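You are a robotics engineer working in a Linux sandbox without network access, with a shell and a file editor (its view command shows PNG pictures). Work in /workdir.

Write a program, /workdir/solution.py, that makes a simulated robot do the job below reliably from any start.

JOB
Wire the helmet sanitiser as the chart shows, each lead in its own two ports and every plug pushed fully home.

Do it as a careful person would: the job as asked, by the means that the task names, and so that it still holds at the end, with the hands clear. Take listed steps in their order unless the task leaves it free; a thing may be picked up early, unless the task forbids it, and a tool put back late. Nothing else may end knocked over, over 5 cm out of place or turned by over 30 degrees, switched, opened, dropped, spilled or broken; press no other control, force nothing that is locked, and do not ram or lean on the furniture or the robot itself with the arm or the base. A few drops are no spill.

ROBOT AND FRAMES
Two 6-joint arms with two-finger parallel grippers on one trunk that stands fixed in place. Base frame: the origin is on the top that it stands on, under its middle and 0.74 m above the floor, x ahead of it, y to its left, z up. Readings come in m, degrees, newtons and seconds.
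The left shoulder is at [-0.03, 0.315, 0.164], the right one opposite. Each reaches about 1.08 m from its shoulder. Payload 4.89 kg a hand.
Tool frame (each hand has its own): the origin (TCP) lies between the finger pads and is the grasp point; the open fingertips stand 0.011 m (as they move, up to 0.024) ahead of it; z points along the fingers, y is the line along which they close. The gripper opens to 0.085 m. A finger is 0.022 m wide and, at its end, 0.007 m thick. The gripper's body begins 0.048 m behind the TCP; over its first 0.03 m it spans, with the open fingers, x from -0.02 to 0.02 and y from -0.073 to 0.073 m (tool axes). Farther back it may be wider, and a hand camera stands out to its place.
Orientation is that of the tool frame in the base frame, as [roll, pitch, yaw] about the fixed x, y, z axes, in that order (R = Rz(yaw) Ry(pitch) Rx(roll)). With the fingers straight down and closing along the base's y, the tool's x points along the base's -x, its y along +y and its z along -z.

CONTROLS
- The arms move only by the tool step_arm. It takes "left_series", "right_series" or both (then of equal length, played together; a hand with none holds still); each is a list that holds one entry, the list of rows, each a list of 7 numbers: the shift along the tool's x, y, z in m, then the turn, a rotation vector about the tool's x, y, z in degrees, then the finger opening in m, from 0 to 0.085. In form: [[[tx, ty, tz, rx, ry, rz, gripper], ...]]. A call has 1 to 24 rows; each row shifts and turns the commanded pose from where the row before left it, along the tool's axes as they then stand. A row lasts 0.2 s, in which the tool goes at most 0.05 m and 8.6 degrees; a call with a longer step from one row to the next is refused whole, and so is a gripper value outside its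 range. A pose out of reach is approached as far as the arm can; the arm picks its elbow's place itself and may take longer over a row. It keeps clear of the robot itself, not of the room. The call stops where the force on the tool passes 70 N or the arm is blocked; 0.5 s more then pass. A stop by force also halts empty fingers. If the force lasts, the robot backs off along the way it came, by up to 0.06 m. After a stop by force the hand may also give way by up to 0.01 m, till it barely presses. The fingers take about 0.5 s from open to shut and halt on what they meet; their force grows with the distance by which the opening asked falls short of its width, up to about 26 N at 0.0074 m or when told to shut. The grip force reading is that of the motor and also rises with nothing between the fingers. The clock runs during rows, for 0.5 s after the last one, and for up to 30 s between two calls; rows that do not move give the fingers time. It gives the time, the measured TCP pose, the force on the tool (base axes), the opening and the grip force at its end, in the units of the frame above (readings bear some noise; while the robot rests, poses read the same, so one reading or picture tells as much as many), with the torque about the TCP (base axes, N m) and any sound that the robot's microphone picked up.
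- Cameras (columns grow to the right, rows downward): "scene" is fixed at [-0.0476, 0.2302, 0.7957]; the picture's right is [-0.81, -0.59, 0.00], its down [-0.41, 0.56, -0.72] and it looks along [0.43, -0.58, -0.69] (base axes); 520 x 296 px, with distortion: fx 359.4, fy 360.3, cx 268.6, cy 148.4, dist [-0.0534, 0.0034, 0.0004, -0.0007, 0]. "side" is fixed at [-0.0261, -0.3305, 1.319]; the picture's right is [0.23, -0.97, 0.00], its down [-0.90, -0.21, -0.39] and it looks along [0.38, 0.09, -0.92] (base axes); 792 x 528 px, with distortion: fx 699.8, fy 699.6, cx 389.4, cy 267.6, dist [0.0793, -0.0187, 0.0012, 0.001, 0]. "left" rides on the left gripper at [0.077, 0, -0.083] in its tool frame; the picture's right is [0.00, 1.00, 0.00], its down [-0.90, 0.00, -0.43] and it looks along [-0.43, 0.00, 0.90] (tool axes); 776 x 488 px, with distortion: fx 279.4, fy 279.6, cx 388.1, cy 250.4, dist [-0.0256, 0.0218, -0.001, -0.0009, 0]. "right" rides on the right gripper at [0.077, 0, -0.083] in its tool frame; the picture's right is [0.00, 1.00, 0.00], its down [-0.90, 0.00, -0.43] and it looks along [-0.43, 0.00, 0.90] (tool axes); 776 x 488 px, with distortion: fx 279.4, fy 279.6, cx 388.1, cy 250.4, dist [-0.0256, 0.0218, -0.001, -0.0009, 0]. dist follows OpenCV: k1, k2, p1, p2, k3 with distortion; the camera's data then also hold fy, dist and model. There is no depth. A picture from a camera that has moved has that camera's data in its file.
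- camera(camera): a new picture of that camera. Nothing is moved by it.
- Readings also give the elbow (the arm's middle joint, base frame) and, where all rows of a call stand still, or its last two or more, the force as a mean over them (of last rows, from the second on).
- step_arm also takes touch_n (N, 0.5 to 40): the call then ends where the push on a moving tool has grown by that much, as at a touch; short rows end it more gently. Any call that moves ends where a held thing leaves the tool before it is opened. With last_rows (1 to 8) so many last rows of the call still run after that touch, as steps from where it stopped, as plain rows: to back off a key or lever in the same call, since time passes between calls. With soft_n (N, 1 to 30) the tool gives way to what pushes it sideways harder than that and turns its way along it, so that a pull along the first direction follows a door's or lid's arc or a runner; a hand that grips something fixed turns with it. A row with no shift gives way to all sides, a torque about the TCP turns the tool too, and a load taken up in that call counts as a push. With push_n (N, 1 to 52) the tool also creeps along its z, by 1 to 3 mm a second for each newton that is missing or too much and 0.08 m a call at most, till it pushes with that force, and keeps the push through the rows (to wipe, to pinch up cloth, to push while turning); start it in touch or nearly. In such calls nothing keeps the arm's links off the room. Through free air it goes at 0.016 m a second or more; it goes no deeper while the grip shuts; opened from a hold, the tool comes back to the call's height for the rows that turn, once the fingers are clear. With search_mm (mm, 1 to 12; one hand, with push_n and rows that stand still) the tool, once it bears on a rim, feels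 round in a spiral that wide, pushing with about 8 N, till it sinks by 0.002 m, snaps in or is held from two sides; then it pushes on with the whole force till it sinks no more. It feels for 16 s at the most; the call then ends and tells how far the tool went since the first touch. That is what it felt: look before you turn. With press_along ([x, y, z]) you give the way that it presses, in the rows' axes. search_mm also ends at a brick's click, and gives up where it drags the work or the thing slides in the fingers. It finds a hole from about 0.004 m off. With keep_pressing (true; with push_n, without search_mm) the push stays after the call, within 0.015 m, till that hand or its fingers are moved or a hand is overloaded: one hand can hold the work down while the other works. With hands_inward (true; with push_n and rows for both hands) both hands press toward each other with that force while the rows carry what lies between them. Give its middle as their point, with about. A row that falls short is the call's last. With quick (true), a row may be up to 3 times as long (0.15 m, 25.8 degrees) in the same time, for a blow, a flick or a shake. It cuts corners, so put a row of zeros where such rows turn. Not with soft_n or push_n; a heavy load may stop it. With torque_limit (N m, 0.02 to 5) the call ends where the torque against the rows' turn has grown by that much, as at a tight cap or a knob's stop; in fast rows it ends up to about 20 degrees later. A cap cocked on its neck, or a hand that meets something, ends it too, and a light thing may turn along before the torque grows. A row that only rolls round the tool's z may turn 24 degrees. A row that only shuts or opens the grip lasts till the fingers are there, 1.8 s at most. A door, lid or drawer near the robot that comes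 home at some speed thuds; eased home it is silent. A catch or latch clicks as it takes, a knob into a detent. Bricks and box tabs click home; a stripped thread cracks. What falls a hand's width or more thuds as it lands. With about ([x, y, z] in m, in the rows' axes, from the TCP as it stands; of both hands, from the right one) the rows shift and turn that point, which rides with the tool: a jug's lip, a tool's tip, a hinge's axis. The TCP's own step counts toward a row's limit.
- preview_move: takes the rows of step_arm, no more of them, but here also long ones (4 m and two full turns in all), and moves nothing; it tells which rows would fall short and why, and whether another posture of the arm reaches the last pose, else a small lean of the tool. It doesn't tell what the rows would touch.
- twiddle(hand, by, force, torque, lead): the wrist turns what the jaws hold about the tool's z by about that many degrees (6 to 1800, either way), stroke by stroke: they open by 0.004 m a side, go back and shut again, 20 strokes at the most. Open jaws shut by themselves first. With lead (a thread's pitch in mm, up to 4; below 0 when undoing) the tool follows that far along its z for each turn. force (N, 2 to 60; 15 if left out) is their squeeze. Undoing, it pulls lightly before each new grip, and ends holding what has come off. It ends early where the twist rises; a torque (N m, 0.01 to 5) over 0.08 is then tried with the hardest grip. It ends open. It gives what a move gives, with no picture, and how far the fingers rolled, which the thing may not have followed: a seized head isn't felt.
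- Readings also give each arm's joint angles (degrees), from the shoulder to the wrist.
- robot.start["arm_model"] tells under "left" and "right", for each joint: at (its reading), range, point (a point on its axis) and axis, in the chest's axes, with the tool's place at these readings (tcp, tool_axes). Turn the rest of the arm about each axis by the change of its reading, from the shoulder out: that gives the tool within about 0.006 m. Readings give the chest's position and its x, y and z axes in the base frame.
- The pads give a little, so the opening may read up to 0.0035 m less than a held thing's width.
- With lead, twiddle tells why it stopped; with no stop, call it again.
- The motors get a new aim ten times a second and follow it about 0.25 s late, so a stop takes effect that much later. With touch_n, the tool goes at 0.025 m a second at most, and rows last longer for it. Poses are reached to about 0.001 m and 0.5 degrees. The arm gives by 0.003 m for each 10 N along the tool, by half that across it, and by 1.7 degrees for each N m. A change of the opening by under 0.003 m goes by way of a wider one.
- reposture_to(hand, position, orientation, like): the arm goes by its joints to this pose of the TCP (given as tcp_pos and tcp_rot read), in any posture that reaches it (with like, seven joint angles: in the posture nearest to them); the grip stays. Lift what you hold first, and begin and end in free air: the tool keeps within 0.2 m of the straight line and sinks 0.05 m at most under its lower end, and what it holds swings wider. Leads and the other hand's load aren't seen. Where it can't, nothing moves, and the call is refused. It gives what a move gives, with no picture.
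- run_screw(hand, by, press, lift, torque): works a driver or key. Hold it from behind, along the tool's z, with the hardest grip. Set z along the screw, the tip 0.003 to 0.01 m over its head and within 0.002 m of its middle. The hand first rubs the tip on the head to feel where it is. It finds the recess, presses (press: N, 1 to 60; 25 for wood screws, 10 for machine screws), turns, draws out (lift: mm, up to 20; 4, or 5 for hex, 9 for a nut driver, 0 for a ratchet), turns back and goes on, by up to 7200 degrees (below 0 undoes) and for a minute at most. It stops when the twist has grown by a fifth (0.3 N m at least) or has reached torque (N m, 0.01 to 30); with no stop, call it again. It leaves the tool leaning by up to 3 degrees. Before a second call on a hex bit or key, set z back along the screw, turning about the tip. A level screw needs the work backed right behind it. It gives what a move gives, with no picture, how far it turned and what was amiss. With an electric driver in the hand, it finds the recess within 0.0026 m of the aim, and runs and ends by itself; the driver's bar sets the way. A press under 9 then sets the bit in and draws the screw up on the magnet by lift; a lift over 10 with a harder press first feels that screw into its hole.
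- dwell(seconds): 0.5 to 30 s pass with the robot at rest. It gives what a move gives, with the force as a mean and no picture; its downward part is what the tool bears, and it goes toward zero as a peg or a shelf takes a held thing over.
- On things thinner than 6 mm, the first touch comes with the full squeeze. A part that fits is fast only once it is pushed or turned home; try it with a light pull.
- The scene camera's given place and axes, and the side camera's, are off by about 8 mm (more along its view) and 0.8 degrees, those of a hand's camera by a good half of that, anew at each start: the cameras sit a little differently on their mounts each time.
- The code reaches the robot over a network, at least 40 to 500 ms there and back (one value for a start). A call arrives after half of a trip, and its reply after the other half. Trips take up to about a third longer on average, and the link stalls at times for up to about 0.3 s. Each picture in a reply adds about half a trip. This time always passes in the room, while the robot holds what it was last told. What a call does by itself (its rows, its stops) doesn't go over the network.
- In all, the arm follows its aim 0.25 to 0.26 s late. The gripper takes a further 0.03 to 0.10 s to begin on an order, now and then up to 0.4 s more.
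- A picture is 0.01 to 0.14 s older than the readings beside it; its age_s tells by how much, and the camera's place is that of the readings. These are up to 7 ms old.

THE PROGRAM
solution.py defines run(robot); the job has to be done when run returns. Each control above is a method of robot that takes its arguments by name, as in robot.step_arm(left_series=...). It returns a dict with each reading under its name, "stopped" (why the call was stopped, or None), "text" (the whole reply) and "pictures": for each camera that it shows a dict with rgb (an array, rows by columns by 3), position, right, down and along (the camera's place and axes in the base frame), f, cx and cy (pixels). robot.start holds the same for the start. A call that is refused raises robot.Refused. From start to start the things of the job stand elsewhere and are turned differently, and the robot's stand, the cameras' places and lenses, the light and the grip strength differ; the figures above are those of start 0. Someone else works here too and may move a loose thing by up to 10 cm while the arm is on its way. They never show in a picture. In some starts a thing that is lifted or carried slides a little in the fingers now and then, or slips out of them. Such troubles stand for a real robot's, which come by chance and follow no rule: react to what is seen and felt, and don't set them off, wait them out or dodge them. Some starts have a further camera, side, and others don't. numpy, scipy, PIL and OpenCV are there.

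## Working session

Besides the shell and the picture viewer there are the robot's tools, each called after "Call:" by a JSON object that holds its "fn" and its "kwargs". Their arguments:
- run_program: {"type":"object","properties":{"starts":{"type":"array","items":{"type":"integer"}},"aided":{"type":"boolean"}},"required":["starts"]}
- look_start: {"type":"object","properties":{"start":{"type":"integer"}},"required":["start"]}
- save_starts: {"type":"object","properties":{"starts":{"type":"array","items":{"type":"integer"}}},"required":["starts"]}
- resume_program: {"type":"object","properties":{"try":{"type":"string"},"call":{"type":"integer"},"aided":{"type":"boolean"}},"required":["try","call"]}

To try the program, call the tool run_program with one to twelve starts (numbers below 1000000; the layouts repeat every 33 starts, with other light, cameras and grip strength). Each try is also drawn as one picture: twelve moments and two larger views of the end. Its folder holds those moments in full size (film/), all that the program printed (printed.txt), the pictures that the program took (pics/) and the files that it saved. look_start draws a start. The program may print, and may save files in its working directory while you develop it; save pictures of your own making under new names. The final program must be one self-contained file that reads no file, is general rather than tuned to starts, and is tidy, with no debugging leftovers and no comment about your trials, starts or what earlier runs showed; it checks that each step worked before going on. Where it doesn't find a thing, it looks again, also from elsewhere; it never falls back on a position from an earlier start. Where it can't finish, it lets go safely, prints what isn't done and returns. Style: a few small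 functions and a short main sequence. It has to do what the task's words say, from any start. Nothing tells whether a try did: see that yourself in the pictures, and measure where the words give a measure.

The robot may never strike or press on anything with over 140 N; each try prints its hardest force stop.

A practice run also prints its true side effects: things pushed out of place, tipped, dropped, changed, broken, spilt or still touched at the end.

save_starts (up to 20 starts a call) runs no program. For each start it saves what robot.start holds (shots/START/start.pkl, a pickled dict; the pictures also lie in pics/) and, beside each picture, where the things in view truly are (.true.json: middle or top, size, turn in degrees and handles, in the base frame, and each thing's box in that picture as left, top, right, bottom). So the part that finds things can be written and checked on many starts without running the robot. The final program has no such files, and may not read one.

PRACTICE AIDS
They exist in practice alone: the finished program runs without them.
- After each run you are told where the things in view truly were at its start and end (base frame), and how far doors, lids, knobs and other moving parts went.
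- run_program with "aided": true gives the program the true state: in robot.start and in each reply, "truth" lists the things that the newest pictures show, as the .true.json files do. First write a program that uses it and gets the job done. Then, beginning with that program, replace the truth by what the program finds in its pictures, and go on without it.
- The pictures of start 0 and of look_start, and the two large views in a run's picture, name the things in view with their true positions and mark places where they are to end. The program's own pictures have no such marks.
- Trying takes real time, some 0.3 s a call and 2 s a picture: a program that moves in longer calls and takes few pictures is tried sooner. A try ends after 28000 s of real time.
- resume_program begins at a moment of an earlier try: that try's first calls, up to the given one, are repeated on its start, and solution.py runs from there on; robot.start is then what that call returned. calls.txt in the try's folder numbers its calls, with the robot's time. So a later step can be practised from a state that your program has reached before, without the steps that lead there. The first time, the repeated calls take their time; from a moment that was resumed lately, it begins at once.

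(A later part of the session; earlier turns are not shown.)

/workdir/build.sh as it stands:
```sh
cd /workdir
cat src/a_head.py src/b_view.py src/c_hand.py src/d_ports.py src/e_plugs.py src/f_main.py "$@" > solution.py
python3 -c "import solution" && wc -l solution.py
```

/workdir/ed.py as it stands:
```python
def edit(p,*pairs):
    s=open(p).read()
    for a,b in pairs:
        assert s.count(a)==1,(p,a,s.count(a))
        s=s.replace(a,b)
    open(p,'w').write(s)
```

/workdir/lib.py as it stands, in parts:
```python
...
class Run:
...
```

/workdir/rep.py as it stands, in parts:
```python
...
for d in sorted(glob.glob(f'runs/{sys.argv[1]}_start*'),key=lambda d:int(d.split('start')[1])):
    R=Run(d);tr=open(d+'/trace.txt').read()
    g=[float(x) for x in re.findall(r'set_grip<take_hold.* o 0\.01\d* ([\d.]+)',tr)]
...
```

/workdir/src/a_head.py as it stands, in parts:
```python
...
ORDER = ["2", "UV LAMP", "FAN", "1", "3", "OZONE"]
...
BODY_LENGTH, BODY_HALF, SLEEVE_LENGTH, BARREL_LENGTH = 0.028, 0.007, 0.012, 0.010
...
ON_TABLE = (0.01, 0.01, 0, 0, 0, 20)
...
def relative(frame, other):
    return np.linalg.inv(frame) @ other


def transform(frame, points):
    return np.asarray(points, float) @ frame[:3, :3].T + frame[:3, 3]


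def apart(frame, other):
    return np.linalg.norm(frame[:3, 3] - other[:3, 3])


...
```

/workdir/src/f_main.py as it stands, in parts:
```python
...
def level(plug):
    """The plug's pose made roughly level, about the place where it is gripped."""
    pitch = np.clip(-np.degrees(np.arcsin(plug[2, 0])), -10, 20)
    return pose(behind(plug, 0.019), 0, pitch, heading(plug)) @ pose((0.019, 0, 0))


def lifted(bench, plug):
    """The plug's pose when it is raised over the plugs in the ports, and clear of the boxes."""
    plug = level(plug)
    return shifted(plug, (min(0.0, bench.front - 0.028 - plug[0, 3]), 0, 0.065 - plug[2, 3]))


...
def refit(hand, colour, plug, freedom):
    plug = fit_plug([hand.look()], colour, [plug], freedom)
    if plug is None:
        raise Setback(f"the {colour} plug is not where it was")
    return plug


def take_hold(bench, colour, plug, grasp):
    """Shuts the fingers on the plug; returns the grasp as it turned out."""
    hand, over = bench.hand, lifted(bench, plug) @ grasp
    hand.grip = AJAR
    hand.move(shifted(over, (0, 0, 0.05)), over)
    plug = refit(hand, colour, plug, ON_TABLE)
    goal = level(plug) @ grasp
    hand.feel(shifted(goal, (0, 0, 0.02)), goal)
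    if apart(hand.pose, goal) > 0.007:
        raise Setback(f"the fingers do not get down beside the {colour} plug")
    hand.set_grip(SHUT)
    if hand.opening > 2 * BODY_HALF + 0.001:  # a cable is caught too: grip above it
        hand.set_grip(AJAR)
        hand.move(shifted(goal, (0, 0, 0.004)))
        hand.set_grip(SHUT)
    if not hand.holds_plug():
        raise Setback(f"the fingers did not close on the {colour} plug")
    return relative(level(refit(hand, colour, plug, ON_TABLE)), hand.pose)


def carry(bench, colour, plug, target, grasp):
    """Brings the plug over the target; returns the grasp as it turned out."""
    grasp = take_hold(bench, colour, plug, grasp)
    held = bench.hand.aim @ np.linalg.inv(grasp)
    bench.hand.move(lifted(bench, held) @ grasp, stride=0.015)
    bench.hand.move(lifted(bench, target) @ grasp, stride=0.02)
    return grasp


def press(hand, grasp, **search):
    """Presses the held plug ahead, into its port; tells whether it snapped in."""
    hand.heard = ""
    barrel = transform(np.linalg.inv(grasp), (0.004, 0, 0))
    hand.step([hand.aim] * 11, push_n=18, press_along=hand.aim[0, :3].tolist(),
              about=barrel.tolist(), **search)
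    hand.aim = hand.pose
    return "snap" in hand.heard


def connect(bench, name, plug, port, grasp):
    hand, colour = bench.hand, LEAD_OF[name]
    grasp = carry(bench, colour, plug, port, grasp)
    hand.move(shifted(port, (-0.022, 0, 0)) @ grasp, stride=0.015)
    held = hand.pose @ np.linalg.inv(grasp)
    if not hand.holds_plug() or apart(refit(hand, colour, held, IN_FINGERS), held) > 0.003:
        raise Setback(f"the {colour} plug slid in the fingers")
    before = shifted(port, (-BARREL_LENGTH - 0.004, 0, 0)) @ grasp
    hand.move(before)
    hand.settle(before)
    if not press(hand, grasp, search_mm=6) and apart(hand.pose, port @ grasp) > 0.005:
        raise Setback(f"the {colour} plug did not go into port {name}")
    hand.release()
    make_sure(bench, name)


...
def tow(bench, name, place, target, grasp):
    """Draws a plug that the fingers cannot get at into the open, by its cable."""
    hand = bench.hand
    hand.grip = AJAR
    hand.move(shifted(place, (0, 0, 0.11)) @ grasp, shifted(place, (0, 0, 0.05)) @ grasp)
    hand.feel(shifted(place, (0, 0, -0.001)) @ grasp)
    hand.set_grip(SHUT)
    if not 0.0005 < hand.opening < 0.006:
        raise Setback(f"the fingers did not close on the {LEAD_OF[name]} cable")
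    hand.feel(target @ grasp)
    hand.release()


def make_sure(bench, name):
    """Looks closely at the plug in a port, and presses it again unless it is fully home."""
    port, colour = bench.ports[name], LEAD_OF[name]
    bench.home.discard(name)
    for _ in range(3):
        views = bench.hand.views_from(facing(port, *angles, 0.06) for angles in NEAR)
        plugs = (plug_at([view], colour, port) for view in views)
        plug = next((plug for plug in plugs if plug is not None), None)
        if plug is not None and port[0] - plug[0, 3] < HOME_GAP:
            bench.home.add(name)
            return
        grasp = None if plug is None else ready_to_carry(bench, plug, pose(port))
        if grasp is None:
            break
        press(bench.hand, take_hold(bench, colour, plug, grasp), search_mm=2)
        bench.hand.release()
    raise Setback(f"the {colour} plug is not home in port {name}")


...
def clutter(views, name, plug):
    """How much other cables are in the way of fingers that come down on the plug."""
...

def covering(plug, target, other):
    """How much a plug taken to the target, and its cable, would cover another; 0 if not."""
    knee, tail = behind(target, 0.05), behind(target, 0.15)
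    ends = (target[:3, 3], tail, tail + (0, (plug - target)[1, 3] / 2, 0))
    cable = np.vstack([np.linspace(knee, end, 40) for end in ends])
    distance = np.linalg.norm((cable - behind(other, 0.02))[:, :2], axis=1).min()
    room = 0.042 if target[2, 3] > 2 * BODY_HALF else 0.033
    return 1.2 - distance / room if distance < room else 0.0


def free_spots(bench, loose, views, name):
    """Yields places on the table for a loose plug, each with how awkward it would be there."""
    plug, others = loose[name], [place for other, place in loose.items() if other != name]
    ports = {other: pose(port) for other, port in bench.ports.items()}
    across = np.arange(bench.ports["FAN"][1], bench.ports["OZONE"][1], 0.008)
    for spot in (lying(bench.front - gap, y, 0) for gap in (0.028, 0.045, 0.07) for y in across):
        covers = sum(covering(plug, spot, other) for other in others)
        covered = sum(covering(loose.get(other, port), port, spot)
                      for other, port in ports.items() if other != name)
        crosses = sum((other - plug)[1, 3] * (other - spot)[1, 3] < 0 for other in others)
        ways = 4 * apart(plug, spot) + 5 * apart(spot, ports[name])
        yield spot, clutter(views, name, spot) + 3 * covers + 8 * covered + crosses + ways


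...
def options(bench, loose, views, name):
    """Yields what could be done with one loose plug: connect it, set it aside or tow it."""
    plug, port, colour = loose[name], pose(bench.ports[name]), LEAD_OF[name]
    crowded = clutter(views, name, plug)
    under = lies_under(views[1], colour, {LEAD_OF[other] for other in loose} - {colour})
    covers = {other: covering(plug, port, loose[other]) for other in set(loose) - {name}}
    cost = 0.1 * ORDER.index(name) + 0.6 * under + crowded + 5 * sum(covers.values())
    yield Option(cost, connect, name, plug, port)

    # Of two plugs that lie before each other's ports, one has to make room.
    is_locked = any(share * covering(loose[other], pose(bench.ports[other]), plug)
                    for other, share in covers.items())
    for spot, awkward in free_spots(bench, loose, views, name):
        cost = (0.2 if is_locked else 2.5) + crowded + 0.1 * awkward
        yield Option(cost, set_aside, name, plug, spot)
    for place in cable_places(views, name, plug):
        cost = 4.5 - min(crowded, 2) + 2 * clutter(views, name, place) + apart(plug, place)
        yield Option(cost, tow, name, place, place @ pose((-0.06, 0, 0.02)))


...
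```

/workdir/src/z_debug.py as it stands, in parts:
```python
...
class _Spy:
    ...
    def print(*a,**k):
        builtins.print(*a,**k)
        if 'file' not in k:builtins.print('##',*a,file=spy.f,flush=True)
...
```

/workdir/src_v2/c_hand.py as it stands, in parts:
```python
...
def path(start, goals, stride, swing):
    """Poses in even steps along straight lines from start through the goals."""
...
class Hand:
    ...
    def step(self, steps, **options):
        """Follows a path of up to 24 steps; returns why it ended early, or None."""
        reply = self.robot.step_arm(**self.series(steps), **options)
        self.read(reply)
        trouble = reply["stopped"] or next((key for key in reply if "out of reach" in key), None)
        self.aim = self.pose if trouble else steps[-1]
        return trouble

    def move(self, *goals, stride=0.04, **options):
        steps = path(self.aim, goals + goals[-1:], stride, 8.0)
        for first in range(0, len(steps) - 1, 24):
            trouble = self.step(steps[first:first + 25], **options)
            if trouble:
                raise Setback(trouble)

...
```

```bash
cd /workdir && python3 - <<'E'
from ed import edit
edit('src/f_main.py',
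('def covering(plug, target, other):','def covering(plug, target, other, margin=0.0):'),
('room = 0.042 if target[2, 3] > 2 * BODY_HALF else 0.033','room = margin + (0.042 if target[2, 3] > 2 * BODY_HALF else 0.033)'),
('port, spot)\n','port, spot, margin=0.004)\n'),
('yield spot, clutter(views, name, spot) + 3 * covers','yield spot, 4 * clutter(views, name, spot) + 3 * covers'),
('    crowded = clutter(views, name, plug)\n','    crowded = 2 * max(0.0, clutter(views, name, plug) - 1)\n'),
('cost = 0.1 * ORDER.index(name) + 0.6 * under + crowded + 5 * sum(covers.values())','cost = 0.2 * ORDER.index(name) + 0.5 * under + crowded + 10 * sum(covers.values())'),
('cost = (0.2 if is_locked else 2.5) + crowded + 0.1 * awkward','cost = (0.5 if is_locked else 3) + crowded + 0.1 * awkward'),
('cost = 4.5 - min(crowded, 2) + 2 * clutter(views, name, place) + apart(plug, place)','cost = 3.5 + 4 * clutter(views, name, place) + apart(plug, place)'),
('''    """Shuts the fingers on the plug; returns the grasp as it turned out."""''','''    """Shuts the fingers on the plug; returns the plug's pose as seen from just over it."""'''),
('''    return relative(level(refit(hand, colour, plug, ON_TABLE)), hand.pose)
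''','''    return plug
'''),
('''    grasp = take_hold(bench, colour, plug, grasp)
    held = bench.hand.aim @ np.linalg.inv(grasp)
    bench.hand.move(lifted(bench, held) @ grasp, stride=0.015)
    bench.hand.move(lifted(bench, target) @ grasp, stride=0.02)
''','''    hand = bench.hand
    plug = level(refit(hand, colour, take_hold(bench, colour, plug, grasp), ON_TABLE))
    grasp = relative(plug, hand.pose)
    hand.move(lifted(bench, plug) @ grasp, stride=0.015)
    hand.move(lifted(bench, target) @ grasp, stride=0.02)
'''),
('''def press(hand, grasp, **search):''','def press(hand, **search):'),
('''    barrel = transform(np.linalg.inv(grasp), (0.004, 0, 0))
    hand.step([hand.aim] * 11, push_n=18, press_along=hand.aim[0, :3].tolist(),
              about=barrel.tolist(), **search)
''','''    hand.step([hand.aim] * 11, push_n=18, press_along=hand.aim[0, :3].tolist(), **search)
'''),
('''    if not press(hand, grasp, search_mm=6) and''','''    barrel = transform(np.linalg.inv(grasp), (0.004, 0, 0)).tolist()
    if not press(hand, search_mm=6, about=barrel) and'''),
('''        press(bench.hand, take_hold(bench, colour, plug, grasp), search_mm=2)
''','''        take_hold(bench, colour, plug, grasp)
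        press(bench.hand)
'''))
E
python3 t7.py | cut -c1-120; sh build.sh src/z_debug.py; grep -A12 "search_mm': 2" runs/014_start34/trace.txt | cut -c1-330 | head -8
```

```text
0 2 0.0 | U 0.2 | F 0.4 | a1(45,68) 0.5 | 3 0.8 | O 1.0 | 1 0.6 2s
1 2 0.0 | F 0.4 | aO(45,44) 0.5 | aU(28,324) 0.6 | 1 0.6 | 3 0.8 | U 0.2 | O 1.0 3s
2 2 0.0 | U 0.2 | F 0.4 | aO(28,52) 0.6 | 1 0.6 | 3 0.8 | O 1.0 2s
3 2 0.0 | U 0.2 | F 0.4 | a1(45,76) 0.6 | 3 0.8 | O 1.0 | 1 0.6 2s
4 2 0.0 | U 0.2 | F 0.4 | a1(28,52) 0.6 | 3 0.8 | O 1.0 | 1 0.6 2s
5 2 0.0 | F 0.4 | 1 0.6 | 3 0.8 | U 0.2 | O 1.0 2s
6 2 0.0 | F 0.4 | aO(28,68) 0.6 | 1 0.6 | 3 0.8 | U 0.2 | O 1.0 2s
7 2 0.0 | F 0.4 | 1 0.6 | 3 0.8 | U 0.2 | O 1.0 2s
8 2 0.0 | F 0.4 | aO(28,36) 0.5 | aU(45,356) 0.5 | 1 0.6 | 3 0.8 | U 0.2 | O 1.0 2s
9 2 0.0 | U 0.2 | F 0.4 | a1(45,68) 0.5 | 3 0.8 | O 1.0 | 1 0.6 2s
10 2 0.0 | U 0.2 | F 0.4 | 3 0.8 | O 1.0 | 1 0.6 2s
11 2 0.0 | U 0.2 | F 0.4 | a1(28,76) 0.6 | 3 0.8 | O 1.0 | 1 0.6 2s
12 2 0.0 | U 0.2 | F 0.4 | aO(28,44) 0.6 | 1 0.6 | 3 0.8 | O 1.0 2s
13 2 0.0 | U 0.2 | F 0.4 | 1 0.6 | 3 0.8 | O 1.0 2s
14 2 0.0 | U 0.2 | F 0.4 | a1(28,68) 0.6 | 3 0.8 | O 1.0 | 1 0.6 2s
15 2 0.0 | U 0.2 | F 0.4 | a1(45,76) 0.6 | 3 0.8 | O 1.0 | 1 0.6 2s
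16 2 0.0 | U 0.2 | F 0.4 | 3 0.8 | O 1.0 | 1 0.6 2s
17 2 0.0 | F 0.4 | aO(45,44) 0.6 | 1 0.6 | 3 0.8 | U 0.2 | O 1.0 2s
18 2 0.0 | F 0.4 | 1 0.6 | 3 0.8 | U 0.2 | O 1.0 2s
19 2 0.0 | F 0.4 | aU(45,348) 0.6 | 1 0.6 | 3 0.8 | U 0.2 | O 1.0 2s
20 2 0.0 | U 0.2 | F 0.4 | aO(28,52) 0.6 | 1 0.6 | 3 0.8 | O 1.0 2s
21 2 0.0 | U 0.2 | F 0.4 | 3 0.8 | O 1.0 | 1 0.6 2s
22 2 0.0 | U 0.2 | F 0.4 | a1(28,52) 0.6 | 3 0.8 | O 1.0 | 1 0.6 2s
23 2 0.0 | U 0.2 | F 0.4 | aO(28,36) 0.6 | 1 0.6 | 3 0.8 | O 1.0 2s
24 2 0.0 | U 0.2 | F 0.4 | 3 0.8 | O 1.0 | 1 0.6 2s
25 2 0.0 | F 0.4 | 1 0.6 | 3 0.8 | U 0.2 | O 1.0 2s
26 2 0.0 | U 0.2 | F 0.4 | 1 0.6 | 3 0.8 | O 1.0 2s
27 2 0.0 | U 0.2 | F 0.4 | a1(45,60) 0.6 | 3 0.8 | O 1.0 | 1 0.6 2s
28 2 0.0 | U 0.2 | F 0.4 | a1(45,84) 0.6 | 3 0.8 | O 1.0 | 1 0.6 2s
29 2 0.0 | U 0.2 | F 0.4 | aO(28,52) 0.6 | 1 0.6 | 3 0.8 | O 1.0 2s
30 2 0.0 | U 0.2 | F 0.4 | aO(28,44) 0.6 | 1 0.6 | 3 0.8 | O 1.0 2s
31 2 0.0 | U 0.2 | F 0.4 | 1 0.6 | 3 0.8 | O 1.0 2s
32 2 0.0 | F 0.4 | aO(45,44) 0.6 | 1 0.6 | 3 0.8 | U 0.2 | O 1.0 2s
933 solution.py
561 press<make_sure<wire_up r 10 {'push_n': 18, 'about': [-0.022631673273402236, 0.00012374019727204216, 0.022889235015733166], 'search_mm': 2} 596.9 [ 368.6 -100.3   59.8] [179.9, 7.6, -179.0] f [-1.3, -0.3, -0.2] o 0.0143 21.5 stopped in row 10 (right hand): it sank and bears again, or is held from two sides; the commanded pos
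562 set_grip<release<make_sure r 2  598.1 [ 368.6 -100.3   59.8] [179.9, 7.6, -179.0] f [0.0, 0.2, -0.2] o 0.0279 0.1  
563 move<release<make_sure r 3  599.4 [ 365.7 -100.6   89.9] [179.9, 7.6, -179.0] f [0.2, 0.4, -0.3] o 0.0279 0.1  
564 reaches<views_from<make_sure r every row is in reach
565 move<views_from<make_sure r 2  600.5 [ 340.1 -100.2   98.6] [179.9, 12.0, -179.9] f [0.4, -0.2, -1.1] o 0.0279 0.1  
566 views_from<make_sure<wire_up PIC 160 r(375,10,40;-1,0) r(375,-365,40;0,0) y(375,135,40;-1,0) y(375,-100,40;1,0) b(375,-45,40;0,0) b(375,-225,40;1,0)
566   # fit_plug plug_at1 yellow (390.1,-100.0,40.1|0.0,0.0,0.0) d(0.3,-0.1,0.0|0.0,0.0,0.0) err 0.018
567 reaches<views_from<make_sure r every row is in reach
```

Call:
{"fn": "run_program", "kwargs": {"starts": [100,83,77,16,21,22,24,27,28,30,65,42], "aided": true}}

```text
start 100: the simulator could not run this start; take another

start 83: the program ran to its end; ended at 368 s after 239 calls; force stops 0; side effects: none; picture: runs/015_start83/film.png
truly, at the start (base frame, m): red lead middle [0.157, -0.079, 0.003]; red plug middle [0.322, 0.124, 0.007], turned 79.0 degrees; red plug middle [0.237, -0.328, 0.007], turned 79.0 degrees; yellow lead middle [0.236, -0.116, 0.003]; yellow plug middle [0.302, 0.063, 0.007], turned 100.0 degrees; yellow plug middle [0.361, -0.261, 0.007], turned 100.0 degrees; blue lead middle [0.246, -0.089, 0.003]; blue plug middle [0.295, 0.023, 0.007], turned 101.0 degrees; blue plug middle [0.335, -0.173, 0.007], turned 101.0 degrees; wiring chart middle [0.602, -0.129, 0.303], turned -90.0 degrees; polisher leaflet middle [0.591, 0.35, 0.303], turned -90.0 degrees; worn pad middle [0.305, 0.252, 0.021], turned -90.0 degrees; pad board middle [0.305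, 0.252, 0.004], turned -90.0 degrees
truly, at the end (base frame, m): red lead middle [0.234, -0.163, 0.012]; red plug middle [0.375, 0.01, 0.04], turned 90.0 degrees; red plug middle [0.375, -0.365, 0.039], turned 90.0 degrees; yellow lead middle [0.257, 0.012, 0.017]; yellow plug middle [0.375, 0.135, 0.04], turned 90.0 degrees; yellow plug middle [0.375, -0.1, 0.04], turned 90.0 degrees; blue lead middle [0.3, -0.135, 0.028]; blue plug middle [0.375, -0.045, 0.04], turned 90.0 degrees; blue plug middle [0.375, -0.225, 0.04], turned 90.0 degrees; wiring chart middle [0.602, -0.129, 0.303], turned -90.0 degrees

start 77: the simulator could not run this start; take another

start 16: the program ran to its end; ended at 376 s after 232 calls; force stops 0; side effects: none; picture: runs/015_start16/film.png
truly, at the start (base frame, m): red lead middle [0.226, -0.193, 0.003]; red plug middle [0.357, 0.035, 0.007], turned 90.0 degrees; red plug middle [0.347, -0.424, 0.007], turned 88.0 degrees; yellow lead middle [0.207, -0.193, 0.004]; yellow plug middle [0.286, -0.019, 0.007], turned 102.0 degrees; yellow plug middle [0.337, -0.343, 0.007], turned 91.0 degrees; blue lead middle [0.224, -0.226, 0.005]; blue plug middle [0.262, -0.109, 0.007], turned 108.0 degrees; blue plug middle [0.321, -0.298, 0.007], turned 109.0 degrees; wiring chart middle [0.592, -0.18, 0.303], turned -89.0 degrees; worn pad middle [0.305, 0.202, 0.021], turned -90.0 degrees; pad board middle [0.305, 0.202, 0.004], turned -90.0 degrees; polisher leaflet middle [0.591, 0.3, 0.303], turned -90.0 degrees
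truly, at the end (base frame, m): red lead middle [0.247, -0.199, 0.012]; red plug middle [0.375, -0.04, 0.04], turned 90.0 degrees; red plug middle [0.375, -0.415, 0.04], turned 90.0 degrees; yellow lead middle [0.259, -0.048, 0.017]; yellow plug middle [0.375, 0.085, 0.04], turned 90.0 degrees; yellow plug middle [0.375, -0.15, 0.04], turned 90.0 degrees; blue lead middle [0.3, -0.184, 0.027]; blue plug middle [0.375, -0.095, 0.04], turned 90.0 degrees; blue plug middle [0.375, -0.275, 0.04], turned 90.0 degrees; wiring chart middle [0.592, -0.18, 0.303], turned -89.0 degrees

start 21: the program ran to its end; ended at 310 s after 225 calls; force stops 0; side effects: none; picture: runs/015_start21/film.png
truly, at the start (base frame, m): red lead middle [0.149, -0.146, 0.003]; red plug middle [0.204, 0.11, 0.007], turned 106.0 degrees; red plug middle [0.334, -0.331, 0.007], turned 106.0 degrees; yellow lead middle [0.22, -0.12, 0.003]; yellow plug middle [0.29, 0.049, 0.007], turned 94.0 degrees; yellow plug middle [0.35, -0.272, 0.007], turned 91.0 degrees; blue lead middle [0.245, -0.135, 0.003]; blue plug middle [0.274, -0.019, 0.007], turned 109.0 degrees; blue plug middle [0.35, -0.198, 0.007], turned 113.0 degrees; wiring chart middle [0.594, -0.092, 0.303], turned -91.0 degrees; polisher leaflet middle [0.591, 0.35, 0.303], turned -90.0 degrees
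truly, at the end (base frame, m): red lead middle [0.227, -0.17, 0.013]; red plug middle [0.375, 0.01, 0.04], turned 90.0 degrees; red plug middle [0.375, -0.365, 0.04], turned 90.0 degrees; yellow lead middle [0.258, 0.015, 0.017]; yellow plug middle [0.375, 0.135, 0.04], turned 90.0 degrees; yellow plug middle [0.375, -0.1, 0.04], turned 90.0 degrees; blue lead middle [0.3, -0.135, 0.028]; blue plug middle [0.375, -0.045, 0.04], turned 90.0 degrees; blue plug middle [0.375, -0.225, 0.04], turned 90.0 degrees; wiring chart middle [0.594, -0.092, 0.303], turned -91.0 degrees

start 22: the program ran to its end; ended at 434 s after 240 calls; force stops 0; side effects: none; picture: runs/015_start22/film.png
truly, at the start (base frame, m): red lead middle [0.17, -0.144, 0.003]; red plug middle [0.289, 0.089, 0.007], turned 91.0 degrees; red plug middle [0.3, -0.371, 0.007], turned 91.0 degrees; yellow lead middle [0.232, -0.1, 0.004]; yellow plug middle [0.355, 0.045, 0.007], turned 80.0 degrees; yellow plug middle [0.292, -0.28, 0.007], turned 81.0 degrees; blue lead middle [0.236, -0.097, 0.004]; blue plug middle [0.329, -0.017, 0.007], turned 78.0 degrees; blue plug middle [0.285, -0.207, 0.007], turned 79.0 degrees; wiring chart middle [0.591, -0.12, 0.303], turned -90.0 degrees; polisher leaflet middle [0.591, 0.35, 0.303], turned -90.0 degrees
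truly, at the end (base frame, m): red lead middle [0.236, -0.159, 0.011]; red plug middle [0.375, 0.01, 0.04], turned 89.0 degrees; red plug middle [0.375, -0.365, 0.04], turned 90.0 degrees; yellow lead middle [0.295, -0.03, 0.027]; yellow plug middle [0.375, 0.135, 0.04], turned 90.0 degrees; yellow plug middle [0.375, -0.1, 0.04], turned 90.0 degrees; blue lead middle [0.301, -0.129, 0.025]; blue plug middle [0.375, -0.045, 0.04], turned 90.0 degrees; blue plug middle [0.375, -0.225, 0.04], turned 90.0 degrees; wiring chart middle [0.591, -0.12, 0.303], turned -90.0 degrees

start 24: the program ran to its end; ended at 323 s after 222 calls; force stops 0; side effects: none; picture: runs/015_start24/film.png
truly, at the start (base frame, m): red lead middle [0.207, -0.143, 0.003]; red plug middle [0.342, 0.082, 0.007], turned 88.0 degrees; red plug middle [0.323, -0.378, 0.007], turned 88.0 degrees; yellow lead middle [0.232, -0.144, 0.003]; yellow plug middle [0.34, 0.016, 0.007], turned 86.0 degrees; yellow plug middle [0.317, -0.307, 0.007], turned 92.0 degrees; blue lead middle [0.222, -0.145, 0.005]; blue plug middle [0.263, -0.027, 0.007], turned 108.0 degrees; blue plug middle [0.316, -0.218, 0.007], turned 110.0 degrees; wiring chart middle [0.596, -0.111, 0.303], turned -90.0 degrees; polisher leaflet middle [0.591, 0.35, 0.303], turned -90.0 degrees; worn pad middle [0.305, 0.252, 0.021], turned -90.0 degrees; pad board middle [0.305, 0.252, 0.004], turned -90.0 degrees
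truly, at the end (base frame, m): red lead middle [0.237, -0.155, 0.012]; red plug middle [0.375, 0.01, 0.04], turned 90.0 degrees; red plug middle [0.375, -0.365, 0.04], turned 90.0 degrees; yellow lead middle [0.26, 0.011, 0.019]; yellow plug middle [0.375, 0.135, 0.04], turned 89.0 degrees; yellow plug middle [0.375, -0.1, 0.04], turned 90.0 degrees; blue lead middle [0.3, -0.135, 0.028]; blue plug middle [0.375, -0.045, 0.04], turned 90.0 degrees; blue plug middle [0.375, -0.225, 0.04], turned 90.0 degrees; wiring chart middle [0.596, -0.111, 0.303], turned -90.0 degrees

start 27: the program ran to its end; ended at 394 s after 252 calls; force stops 0; side effects: none; picture: runs/015_start27/film.png
truly, at the start (base frame, m): red lead middle [0.223, -0.109, 0.003]; red plug middle [0.356, 0.117, 0.007], turned 88.0 degrees; red plug middle [0.341, -0.343, 0.007], turned 88.0 degrees; yellow lead middle [0.242, -0.133, 0.003]; yellow plug middle [0.326, 0.039, 0.007], turned 94.0 degrees; yellow plug middle [0.352, -0.29, 0.007], turned 95.0 degrees; blue lead middle [0.312, -0.127, 0.003]; blue plug middle [0.389, -0.032, 0.007], turned 86.0 degrees; blue plug middle [0.376, -0.232, 0.007], turned 86.0 degrees; wiring chart middle [0.641, -0.12, 0.303], turned -90.0 degrees; polisher leaflet middle [0.641, 0.35, 0.303], turned -90.0 degrees
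truly, at the end (base frame, m): red lead middle [0.287, -0.154, 0.011]; red plug middle [0.425, 0.01, 0.04], turned 90.0 degrees; red plug middle [0.425, -0.365, 0.04], turned 90.0 degrees; yellow lead middle [0.311, 0.008, 0.018]; yellow plug middle [0.425, 0.135, 0.04], turned 90.0 degrees; yellow plug middle [0.425, -0.1, 0.04], turned 91.0 degrees; blue lead middle [0.35, -0.135, 0.027]; blue plug middle [0.425, -0.045, 0.04], turned 90.0 degrees; blue plug middle [0.425, -0.225, 0.04], turned 90.0 degrees; wiring chart middle [0.641, -0.12, 0.303], turned -90.0 degrees

start 28: the program ran to its end; ended at 357 s after 244 calls; force stops 0; side effects: none; picture: runs/015_start28/film.png
truly, at the start (base frame, m): red lead middle [0.234, -0.266, 0.003]; red plug middle [0.324, -0.02, 0.007], turned 98.0 degrees; red plug middle [0.391, -0.475, 0.007], turned 98.0 degrees; yellow lead middle [0.272, -0.264, 0.003]; yellow plug middle [0.342, -0.086, 0.007], turned 102.0 degrees; yellow plug middle [0.401, -0.41, 0.007], turned 95.0 degrees; blue lead middle [0.287, -0.248, 0.003]; blue plug middle [0.352, -0.146, 0.007], turned 91.0 degrees; blue plug middle [0.363, -0.346, 0.007], turned 92.0 degrees; wiring chart middle [0.643, -0.276, 0.303], turned -92.0 degrees; polisher leaflet middle [0.641, 0.2, 0.303], turned -90.0 degrees; worn pad middle [0.355, 0.102, 0.021], turned -90.0 degrees; spindle thumb nut middle [0.38, 0.25, 0.109], turned -90.0 degrees; pad board middle [0.355, 0.102, 0.004], turned -90.0 degrees; clamp flange middle [0.38, 0.25, 0.097], turned -90.0 degrees; new pad middle [0.38, 0.25, 0.081], turned -90.0 degrees
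truly, at the end (base frame, m): red lead middle [0.283, -0.313, 0.013]; red plug middle [0.425, -0.14, 0.04], turned 90.0 degrees; red plug middle [0.425, -0.515, 0.04], turned 90.0 degrees; yellow lead middle [0.307, -0.137, 0.018]; yellow plug middle [0.425, -0.015, 0.04], turned 90.0 degrees; yellow plug middle [0.425, -0.249, 0.04], turned 89.0 degrees; blue lead middle [0.35, -0.285, 0.028]; blue plug middle [0.425, -0.195, 0.04], turned 90.0 degrees; blue plug middle [0.425, -0.375, 0.04], turned 90.0 degrees; spindle thumb nut middle [0.38, 0.25, 0.109], turned -90.0 degrees; clamp flange middle [0.38, 0.25, 0.097], turned -90.0 degrees; new pad middle [0.38, 0.25, 0.081], turned -90.0 degrees; spindle polisher middle [0.38, 0.25, 0.058], turned -90.0 degrees; polisher leaflet middle [0.641, 0.2, 0.303], turned -90.0 degrees; worn pad middle [0.355, 0.102, 0.021], turned -90.0 degrees; wiring chart middle [0.643, -0.276, 0.303], turned -92.0 degrees

start 30: the program ran to its end; ended at 677 s after 359 calls; force stops 0; side effects: none; picture: runs/015_start30/film.png
truly, at the start (base frame, m): red lead middle [0.18, -0.118, 0.003]; red plug middle [0.276, 0.126, 0.007], turned 97.0 degrees; red plug middle [0.332, -0.33, 0.007], turned 97.0 degrees; yellow lead middle [0.255, -0.135, 0.003]; yellow plug middle [0.325, 0.043, 0.007], turned 101.0 degrees; yellow plug middle [0.379, -0.282, 0.007], turned 97.0 degrees; blue lead middle [0.247, -0.12, 0.005]; blue plug middle [0.305, -0.014, 0.007], turned 95.0 degrees; blue plug middle [0.33, -0.212, 0.007], turned 95.0 degrees; wiring chart middle [0.591, -0.132, 0.303], turned -91.0 degrees; polisher leaflet middle [0.591, 0.35, 0.303], turned -90.0 degrees; worn pad middle [0.305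, 0.252, 0.021], turned -90.0 degrees; pad board middle [0.305, 0.252, 0.004], turned -90.0 degrees
truly, at the end (base frame, m): red lead middle [0.232, -0.169, 0.013]; red plug middle [0.375, 0.01, 0.04], turned 89.0 degrees; red plug middle [0.375, -0.365, 0.04], turned 90.0 degrees; yellow lead middle [0.257, 0.012, 0.017]; yellow plug middle [0.375, 0.135, 0.04], turned 90.0 degrees; yellow plug middle [0.375, -0.1, 0.04], turned 90.0 degrees; blue lead middle [0.3, -0.134, 0.027]; blue plug middle [0.375, -0.045, 0.04], turned 89.0 degrees; blue plug middle [0.375, -0.225, 0.039], turned 90.0 degrees; wiring chart middle [0.591, -0.132, 0.303], turned -91.0 degrees
Looking again: the yellow plug slid in the fingers
Looking again: the yellow plug slid in the fingers

start 65: the program ran to its end; ended at 323 s after 238 calls; force stops 0; side effects: none; picture: runs/015_start65/film.png
truly, at the start (base frame, m): red lead middle [0.128, -0.091, 0.003]; red plug middle [0.275, 0.125, 0.007], turned 84.0 degrees; red plug middle [0.23, -0.332, 0.007], turned 84.0 degrees; yellow lead middle [0.186, -0.116, 0.003]; yellow plug middle [0.252, 0.063, 0.007], turned 100.0 degrees; yellow plug middle [0.311, -0.261, 0.007], turned 100.0 degrees; blue lead middle [0.21, -0.125, 0.003]; blue plug middle [0.267, -0.017, 0.007], turned 98.0 degrees; blue plug middle [0.293, -0.215, 0.007], turned 98.0 degrees; wiring chart middle [0.541, -0.162, 0.303], turned -91.0 degrees; polisher leaflet middle [0.541, 0.35, 0.303], turned -90.0 degrees; worn pad middle [0.255, 0.252, 0.021], turned -90.0 degrees
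truly, at the end (base frame, m): red lead middle [0.183, -0.163, 0.012]; red plug middle [0.325, 0.011, 0.04], turned 89.0 degrees; red plug middle [0.325, -0.365, 0.04], turned 90.0 degrees; yellow lead middle [0.208, 0.011, 0.017]; yellow plug middle [0.325, 0.135, 0.04], turned 89.0 degrees; yellow plug middle [0.325, -0.1, 0.04], turned 90.0 degrees; blue lead middle [0.25, -0.134, 0.028]; blue plug middle [0.325, -0.045, 0.04], turned 89.0 degrees; blue plug middle [0.325, -0.225, 0.04], turned 90.0 degrees; wiring chart middle [0.541, -0.162, 0.303], turned -91.0 degrees

start 42: the program ran to its end; ended at 347 s after 239 calls; force stops 0; side effects: none; picture: runs/015_start42/film.png
truly, at the start (base frame, m): red lead middle [0.216, -0.178, 0.003]; red plug middle [0.375, 0.03, 0.007], turned 81.0 degrees; red plug middle [0.305, -0.424, 0.007], turned 81.0 degrees; yellow lead middle [0.253, -0.193, 0.003]; yellow plug middle [0.34, -0.021, 0.007], turned 94.0 degrees; yellow plug middle [0.358, -0.349, 0.007], turned 93.0 degrees; blue lead middle [0.249, -0.167, 0.004]; blue plug middle [0.31, -0.059, 0.007], turned 99.0 degrees; blue plug middle [0.331, -0.257, 0.007], turned 98.0 degrees; wiring chart middle [0.643, -0.146, 0.303], turned -90.0 degrees; polisher leaflet middle [0.641, 0.3, 0.303], turned -90.0 degrees; worn pad middle [0.355, 0.202, 0.021], turned -90.0 degrees; pad board middle [0.355, 0.202, 0.004], turned -90.0 degrees
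truly, at the end (base frame, m): red lead middle [0.285, -0.211, 0.011]; red plug middle [0.425, -0.04, 0.04], turned 90.0 degrees; red plug middle [0.425, -0.415, 0.04], turned 90.0 degrees; yellow lead middle [0.324, -0.063, 0.02]; yellow plug middle [0.425, 0.085, 0.04], turned 90.0 degrees; yellow plug middle [0.425, -0.15, 0.04], turned 90.0 degrees; blue lead middle [0.349, -0.184, 0.031]; blue plug middle [0.425, -0.095, 0.04], turned 90.0 degrees; blue plug middle [0.425, -0.275, 0.04], turned 90.0 degrees; wiring chart middle [0.643, -0.146, 0.303], turned -90.0 degrees; worn pad middle [0.355, 0.202, 0.021], turned -90.0 degrees; pad board middle [0.355, 0.202, 0.004], turned -90.0 degrees
```

```bash
cd /workdir; ls -la runs/015_start100 runs/015_start77 2>&1 | head; python3 - <<'E'
from ed import edit
edit('rep.py',("    R=Run(d);","    if not os.path.exists(d+'/log.pkl'):print(d,'no log');continue\n    R=Run(d);"))
E
python3 rep.py 015; grep -B9 -A5 "^## " runs/015_start30/trace.txt | cut -c1-210
```

```text
runs/015_start100:
total 72
drwxr-xr-x  4 agent agent  4096 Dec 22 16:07 .
drwxr-xr-x 63 agent agent  4096 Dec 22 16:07 ..
drwxr-xr-x  2 agent agent  4096 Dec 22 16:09 .link
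drwxr-xr-x  2 agent agent  4096 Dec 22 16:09 pics
-rw-r--r--  1 agent agent     0 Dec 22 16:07 printed.txt
-rw-r--r--  1 agent agent 42166 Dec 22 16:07 solution.py
-rw-r--r--  1 agent agent  8652 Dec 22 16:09 trace.txt

start16 [2 U F 3 O 1] grip 20 gap -1.3..0.9 err L4 R8 P10/7 none [] extra 0 touch 0 slide 1.0 presses 6
start21 [2 U F 3 O 1] grip 26 gap -1.8..0.6 err L3 R6 P9/8 none [] extra 0 touch 0 slide 0.7 presses 6
start22 [F 2 a1 U 3 O 1] grip 22 gap -1.6..0.2 err L2 R7 P11/6 none [] extra 0 touch 1 slide 1.2 presses 6
start24 [2 U F 3 O 1] grip 26 gap -1.6..0.0 err L3 R7 P12/6 none [] extra 0 touch 0 slide 1.4 presses 6
start27 [2 U F a1 3 O 1] grip 37 gap -0.9..1.3 err L2 R4 P7/3 none [] extra 0 touch 1 slide 0.3 presses 7
start28 [2 F' aO' 1' 3' U' O'] grip 43 gap -1.3..0.1 err L3 R9 P8/7 none [] extra 0 touch 1 slide 1.1 presses 6
start30 [2 U F aO 1 O O O O aO TO 3 O] grip 26 pop gap -1.3..1.2 err L4 R6 P14/7 none [] extra 0 touch 3 slide 5.3 presses 8
start42 [F 2 a1 U 3 O 1] grip 33 gap -0.9..0.1 err L3 R8 P10/7 none [] extra 0 touch 0 slide 1.2 presses 6
start65 [2 F aO 1 3 U O] grip 31 gap -1.5..0.5 err L2 R5 P10/5 none [] extra 0 touch 1 slide 1.3 presses 6
runs/015_start77 no log
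start83 [2 F aO 1 3 U O] grip 26 gap -0.8..0.8 err L3 R5 P11/5 none [] extra 0 touch 1 slide 1.2 presses 6
runs/015_start100 no log
201 move<feel<take_hold l 10 {'touch_n': 5} 384.6 [363.  135.1  66.7] [179.9, 7.2, -179.5] f [0.2, 0.0, -0.1] o 0.028 0.0  
202 set_grip<take_hold<carry l 2  386.4 [362.9 135.   66.8] [180.0, 7.2, -179.5] f [0.1, -0.3, 0.0] o 0.0139 25.7  
203 refit<carry<connect PIC 54 r(375,10,40;-1,0) r(375,-365,40;0,0) y(375,135,40;0,0) y(372,-261,7;-38,0) b(375,-45,40;-1,-1) b(375,-224,40;-1,0)
203   # fit_plug refit1 yellow (383.9,135.4,46.2|0.0,0.8,1.3) d(-0.0,0.1,0.0|0.0,0.0,0.8) err 0.011
204 move<carry<connect l 3  389.0 [340.  134.9  85.7] [179.9, 7.2, -179.4] f [1.0, -0.1, -0.2] o 0.0139 25.5  {'heard': 'pop'}
205 move<carry<connect l 2  390.5 [340.  135.   85.5] [-179.8, 7.9, 179.3] f [0.2, 0.0, 0.1] o 0.0139 26.0  
206 move<connect<do_next l 3  392.2 [345.8 135.1  61.3] [-179.8, 7.9, 179.3] f [-0.5, -0.3, 0.9] o 0.0139 25.5  
207 refit<connect<do_next PIC 55 r(375,10,40;-1,0) r(375,-365,40;0,0) y(358,135,33;-1,-10) y(372,-261,7;-38,0) b(375,-45,40;-1,-1) b(375,-224,40;-1,0)
207   # fit_plug refit1 yellow (367.1,134.8,35.6|-0.2,11.6,-0.0) d(0.0,-0.1,-5.3|0.0,11.6,-0.0) err 0.015
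## Looking again: the yellow plug slid in the fingers
208 move<let_go<wire_up l 4  395.1 [326.2 135.5  60.4] [-179.8, 7.9, 179.3] f [1.1, 0.2, 0.0] o 0.0139 26.0  
209 move<feel<let_go l 8 {'touch_n': 5} 397.6 [325.6 135.1  38. ] [-179.8, 7.9, 179.3] f [0.7, -0.6, -0.5] o 0.0139 25.6 stopped in row 7 (left hand): the force on the tool changed by as much as was asked; the 
210 move<feel<let_go l 2  399.6 [325.5 135.2  38.1] [-179.8, 7.9, 179.3] f [0.1, 0.0, 0.4] o 0.0139 26.0  
211 set_grip<release<let_go l 2  401.2 [325.7 135.2  38.7] [-179.8, 7.9, 179.3] f [0.2, -0.2, -0.5] o 0.0283 0.0  
212 move<release<let_go l 4  403.1 [322.7 135.6  90.4] [-179.8, 7.9, 179.3] f [0.3, 0.2, -1.2] o 0.0283 0.0  
--
246 move<feel<take_hold l 11 {'touch_n': 5} 469.4 [364.7 135.2  64.9] [-179.8, 7.2, -179.5] f [-0.7, 0.0, 0.3] o 0.0278 0.1  
247 set_grip<take_hold<carry l 2  471.5 [364.6 135.1  65. ] [-179.8, 7.2, -179.5] f [-1.0, -0.4, 0.6] o 0.014 25.8  
248 refit<carry<connect PIC 65 r(375,10,40;-1,0) r(375,-365,40;0,0) y(375,135,40;0,0) y(372,-261,7;-38,0) b(375,-45,40;-1,-1) b(375,-224,40;-1,0)
248   # fit_plug refit1 yellow (385.7,135.5,44.5|-0.0,0.9,1.0) d(0.1,-0.0,0.0|0.0,0.0,0.5) err 0.013
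249 move<carry<connect l 4  474.8 [339.8 135.3  85.5] [-179.8, 7.2, -179.5] f [0.1, 0.2, 0.6] o 0.014 26.0  {'heard': 'pop'}
250 move<carry<connect l 2  476.4 [339.9 135.2  85.3] [179.9, 8.2, 179.4] f [0.7, 0.3, -0.4] o 0.014 26.0  
251 move<connect<do_next l 3  478.2 [345.6 135.2  59.7] [179.9, 8.2, 179.3] f [-1.0, 0.4, -0.7] o 0.014 26.7  
252 refit<connect<do_next PIC 66 r(375,10,40;-1,0) r(375,-365,40;0,0) y(357,135,34;-1,-9) y(372,-261,7;-38,0) b(375,-45,40;-1,-1) b(375,-224,40;-1,0)
252   # fit_plug refit1 yellow (367.1,135.1,35.3|0.3,9.1,-0.1) d(-0.0,-0.1,-4.3|-0.0,9.2,0.0) err 0.012
## Looking again: the yellow plug slid in the fingers
253 move<let_go<wire_up l 4  481.3 [325.3 135.2  59.5] [179.9, 8.2, 179.3] f [-0.5, -0.2, 0.4] o 0.014 25.7  
254 move<feel<let_go l 8 {'touch_n': 5} 483.9 [324.7 135.3  35.4] [179.9, 8.1, 179.3] f [-0.6, 0.5, 0.0] o 0.014 26.2 stopped in row 7 (left hand): the force on the tool changed by as much as was asked; the com
255 move<feel<let_go l 2  485.5 [325.  135.3  36.4] [179.9, 8.2, 179.3] f [0.6, 0.1, 0.2] o 0.014 26.0  
256 set_grip<release<let_go l 2  487.4 [324.9 135.3  36.3] [179.9, 8.2, 179.3] f [-0.7, -0.5, -0.1] o 0.0281 0.1  
257 move<release<let_go l 4  489.5 [321.4 135.5  89.6] [179.9, 8.2, 179.4] f [-0.7, 0.1, -0.9] o 0.0281 0.1  
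```

```bash
cd /workdir && tail -n 3 runs/015_start100/trace.txt | cut -c1-200; tail -n 3 runs/015_start77/trace.txt | cut -c1-200; grep "adjust" runs/015_start30/trace.txt | tail -n 1; grep "ACT\|plug_at2 yellow\|plug_around2 yellow\|options\|push_n': 18}" runs/015_start30/trace.txt | sed -n 30,80p | cut -c1-190
```

```text
62 views_from<stereo_views<take_stock PIC 18 r(275,124,7;-2,0) r(263,-336,7;-2,0) y(313,76,7;6,0) y(345,-252,7;6,0) b(245,68,7;12,0) b(286,-128,7;12,-1)
62   # fit_plug plug_around2 red (290.6,124.7,6.5|-0.0,1.7,0.1)  err 0.020
62   # fit_plug plug_around2 red (277.6,-337.5,5.4|0.0,2.0,-3.9)  err 0.019
83 reaches<views_from<stereo_views l every row is in reach
84 move<views_from<stereo_views l 6  110.5 [318.  -25.5 260.8] [-179.9, -4.0, -179.9] f [-0.1, 0.2, 0.7] o 0.0282 0.0  
85 views_from<stereo_views<take_stock PIC 24 r(316,104,7;-2,0) r(375,-365,40;1,0) y(331,25,7;3,0) y(351,-304,7;2,0) b(326,-28,7;-11,0) b(292,-222,7;-9,-2)
56   # adjust [389.  135.1  40.1] [389.4  10.8  39.4] [389.7 -44.9  39.4] [ 389.7 -100.6   39.5] [ 389.5 -225.    40. ] [ 389.9 -364.7   40. ] res 0.19 0.45 [-2.1  2.2 -7.9  0.1  0.5 -0.1]
134   # ACT set_aside OZONE left (338.2,46.5,7.0|0.0,0.0,11.1) (361.0,91.3,7.0|0.0,0.0,0.0)
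151   # fit_plug plug_around2 yellow (358.2,92.0,10.9|0.0,-1.1,2.0)  err 0.015
151   # fit_plug plug_around2 yellow (392.8,-281.2,11.2|0.0,-6.8,-15.8)  err 0.035
151   # options 1 connect 0.60 (389,11) set_aside 3.17 (361,43) tow 3.65 (124,14) clutter 0.00
151   # options OZONE connect 12.00 (389,135) set_aside 3.04 (361,83) tow 3.61 (227,17) clutter 0.00
151   # options 3 connect 0.80 (390,-101) set_aside 3.09 (361,-157) tow 3.54 (295,-259) clutter 0.00
152   # ACT connect 1 left (288.1,128.3,7.0|0.0,0.0,11.8) (389.4,10.8,39.4|0.0,0.0,0.0)
174   # fit_plug plug_around2 yellow (358.6,92.4,10.2|0.0,-1.2,1.9)  err 0.015
174   # fit_plug plug_around2 yellow (392.9,-281.6,10.6|0.0,-6.9,-15.8)  err 0.034
174   # options OZONE connect 1.00 (389,135) set_aside 3.03 (361,99) tow 3.58 (224,62) clutter 0.00
174   # options 3 connect 0.80 (390,-101) set_aside 3.09 (361,-157) tow 3.53 (305,-257) clutter 0.00
175   # ACT connect OZONE left (358.6,92.4,7.0|0.0,0.0,1.9) (389.0,135.1,40.1|0.0,0.0,0.0)
197   # fit_plug plug_at2 yellow (389.3,138.3,40.1|0.0,0.0,0.0) d(0.3,3.1,0.0|0.0,0.0,0.0) err 0.126
197   # fit_plug plug_around2 yellow (386.7,134.1,46.1|0.0,0.8,0.8)  err 0.013
197   # fit_plug plug_around2 yellow (382.7,-268.9,12.8|-0.0,-4.8,-37.4)  err 0.029
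197   # options OZONE connect 1.00 (389,135) set_aside 3.04 (361,131) tow 3.62 (259,46) clutter 0.00
197   # options 3 connect 0.80 (390,-101) set_aside 3.08 (361,-157) tow 8.48 (272,-183) clutter 0.00
198   # ACT connect OZONE left (386.7,134.1,46.1|0.0,0.8,0.8) (389.0,135.1,40.1|0.0,0.0,0.0)
218   # fit_plug plug_around2 yellow (352.6,136.0,13.0|0.0,-1.2,5.2)  err 0.014
218   # fit_plug plug_around2 yellow (382.7,-269.1,12.6|0.0,-4.1,-37.2)  err 0.028
218   # options OZONE connect 1.00 (389,135) set_aside 3.03 (361,131) tow 3.60 (218,70) clutter 0.00
218   # options 3 connect 0.80 (390,-101) set_aside 3.08 (361,-157) tow 8.76 (310,-214) clutter 0.00
219   # ACT connect OZONE left (352.6,136.0,7.0|0.0,0.0,5.2) (389.0,135.1,40.1|0.0,0.0,0.0)
242   # fit_plug plug_at2 yellow (389.4,138.2,40.1|0.0,0.0,0.0) d(0.4,3.0,0.0|0.0,0.0,0.0) err 0.078
242   # fit_plug plug_around2 yellow (387.6,135.1,44.4|-0.0,0.9,1.1)  err 0.010
242   # fit_plug plug_around2 yellow (383.1,-269.1,11.7|0.0,-2.7,-37.2)  err 0.026
242   # options OZONE connect 1.00 (389,135) set_aside 3.04 (361,131) tow 3.62 (259,49) clutter 0.00
242   # options 3 connect 0.80 (390,-101) set_aside 3.08 (361,-157) tow 8.65 (277,-178) clutter 0.00
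243   # ACT connect OZONE left (387.6,135.1,44.4|-0.0,0.9,1.1) (389.0,135.1,40.1|0.0,0.0,0.0)
263   # fit_plug plug_around2 yellow (348.5,135.6,12.6|0.0,0.0,4.9)  err 0.012
263   # fit_plug plug_around2 yellow (382.7,-268.9,12.6|0.0,-5.4,-37.3)  err 0.032
263   # options OZONE connect 1.00 (389,135) set_aside 3.03 (361,131) tow 3.61 (222,53) clutter 0.00
263   # options 3 connect 0.80 (390,-101) set_aside 3.08 (361,-157) tow 8.54 (272,-183) clutter 0.00
264   # ACT set_aside OZONE left (348.5,135.6,7.0|0.0,0.0,4.9) (361.0,131.3,7.0|0.0,0.0,0.0)
280   # fit_plug plug_around2 yellow (358.5,129.8,11.9|0.0,-0.7,0.8)  err 0.014
280   # fit_plug plug_around2 yellow (383.2,-269.2,11.4|0.0,-4.2,-37.1)  err 0.031
280   # options OZONE connect 1.00 (389,135) set_aside 3.02 (361,131) tow 3.61 (226,58) clutter 0.00
280   # options 3 connect 0.80 (390,-101) set_aside 3.08 (361,-157) tow 8.62 (272,-184) clutter 0.00
281   # ACT tow OZONE left (251.9,112.1,7.0|0.0,0.0,64.8) (226.4,57.8,27.0|0.0,0.0,64.8)
293   # fit_plug plug_around2 yellow (324.3,106.1,11.8|0.0,-1.5,20.1)  err 0.015
293   # fit_plug plug_around2 yellow (383.2,-270.2,11.8|0.0,-5.4,-10.0)  err 0.030
293   # options OZONE connect 1.00 (389,135) set_aside 3.04 (344,115) tow 3.61 (189,12) clutter 0.00
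293   # options 3 connect 0.80 (390,-101) set_aside 3.08 (361,-157) tow 3.57 (254,-247) clutter 0.00
294   # ACT connect 3 left (383.2,-270.2,7.0|0.0,0.0,-10.0) (389.7,-100.6,39.5|0.0,0.0,0.0)
317   # fit_plug plug_at2 yellow (389.2,-99.5,39.5|0.0,0.0,0.0) d(-0.6,1.1,0.0|0.0,0.0,0.0) err 0.068
317   # fit_plug plug_around2 yellow (326.4,104.3,11.0|0.0,-0.1,-12.3)  err 0.014
317   # options OZONE connect 1.00 (389,135) set_aside 3.04 (344,115) clutter 0.00
318   # ACT connect OZONE left (326.4,104.3,7.0|0.0,0.0,-12.3) (389.0,135.1,40.1|0.0,0.0,0.0)
340   # fit_plug plug_at2 yellow (389.5,137.6,40.1|0.0,0.0,0.0) d(0.5,2.5,0.0|0.0,0.0,0.0) err 0.072
340   # fit_plug plug_at2 yellow (389.6,-99.8,39.5|0.0,0.0,0.0) d(-0.2,0.8,0.0|0.0,0.0,0.0) err 0.062
```

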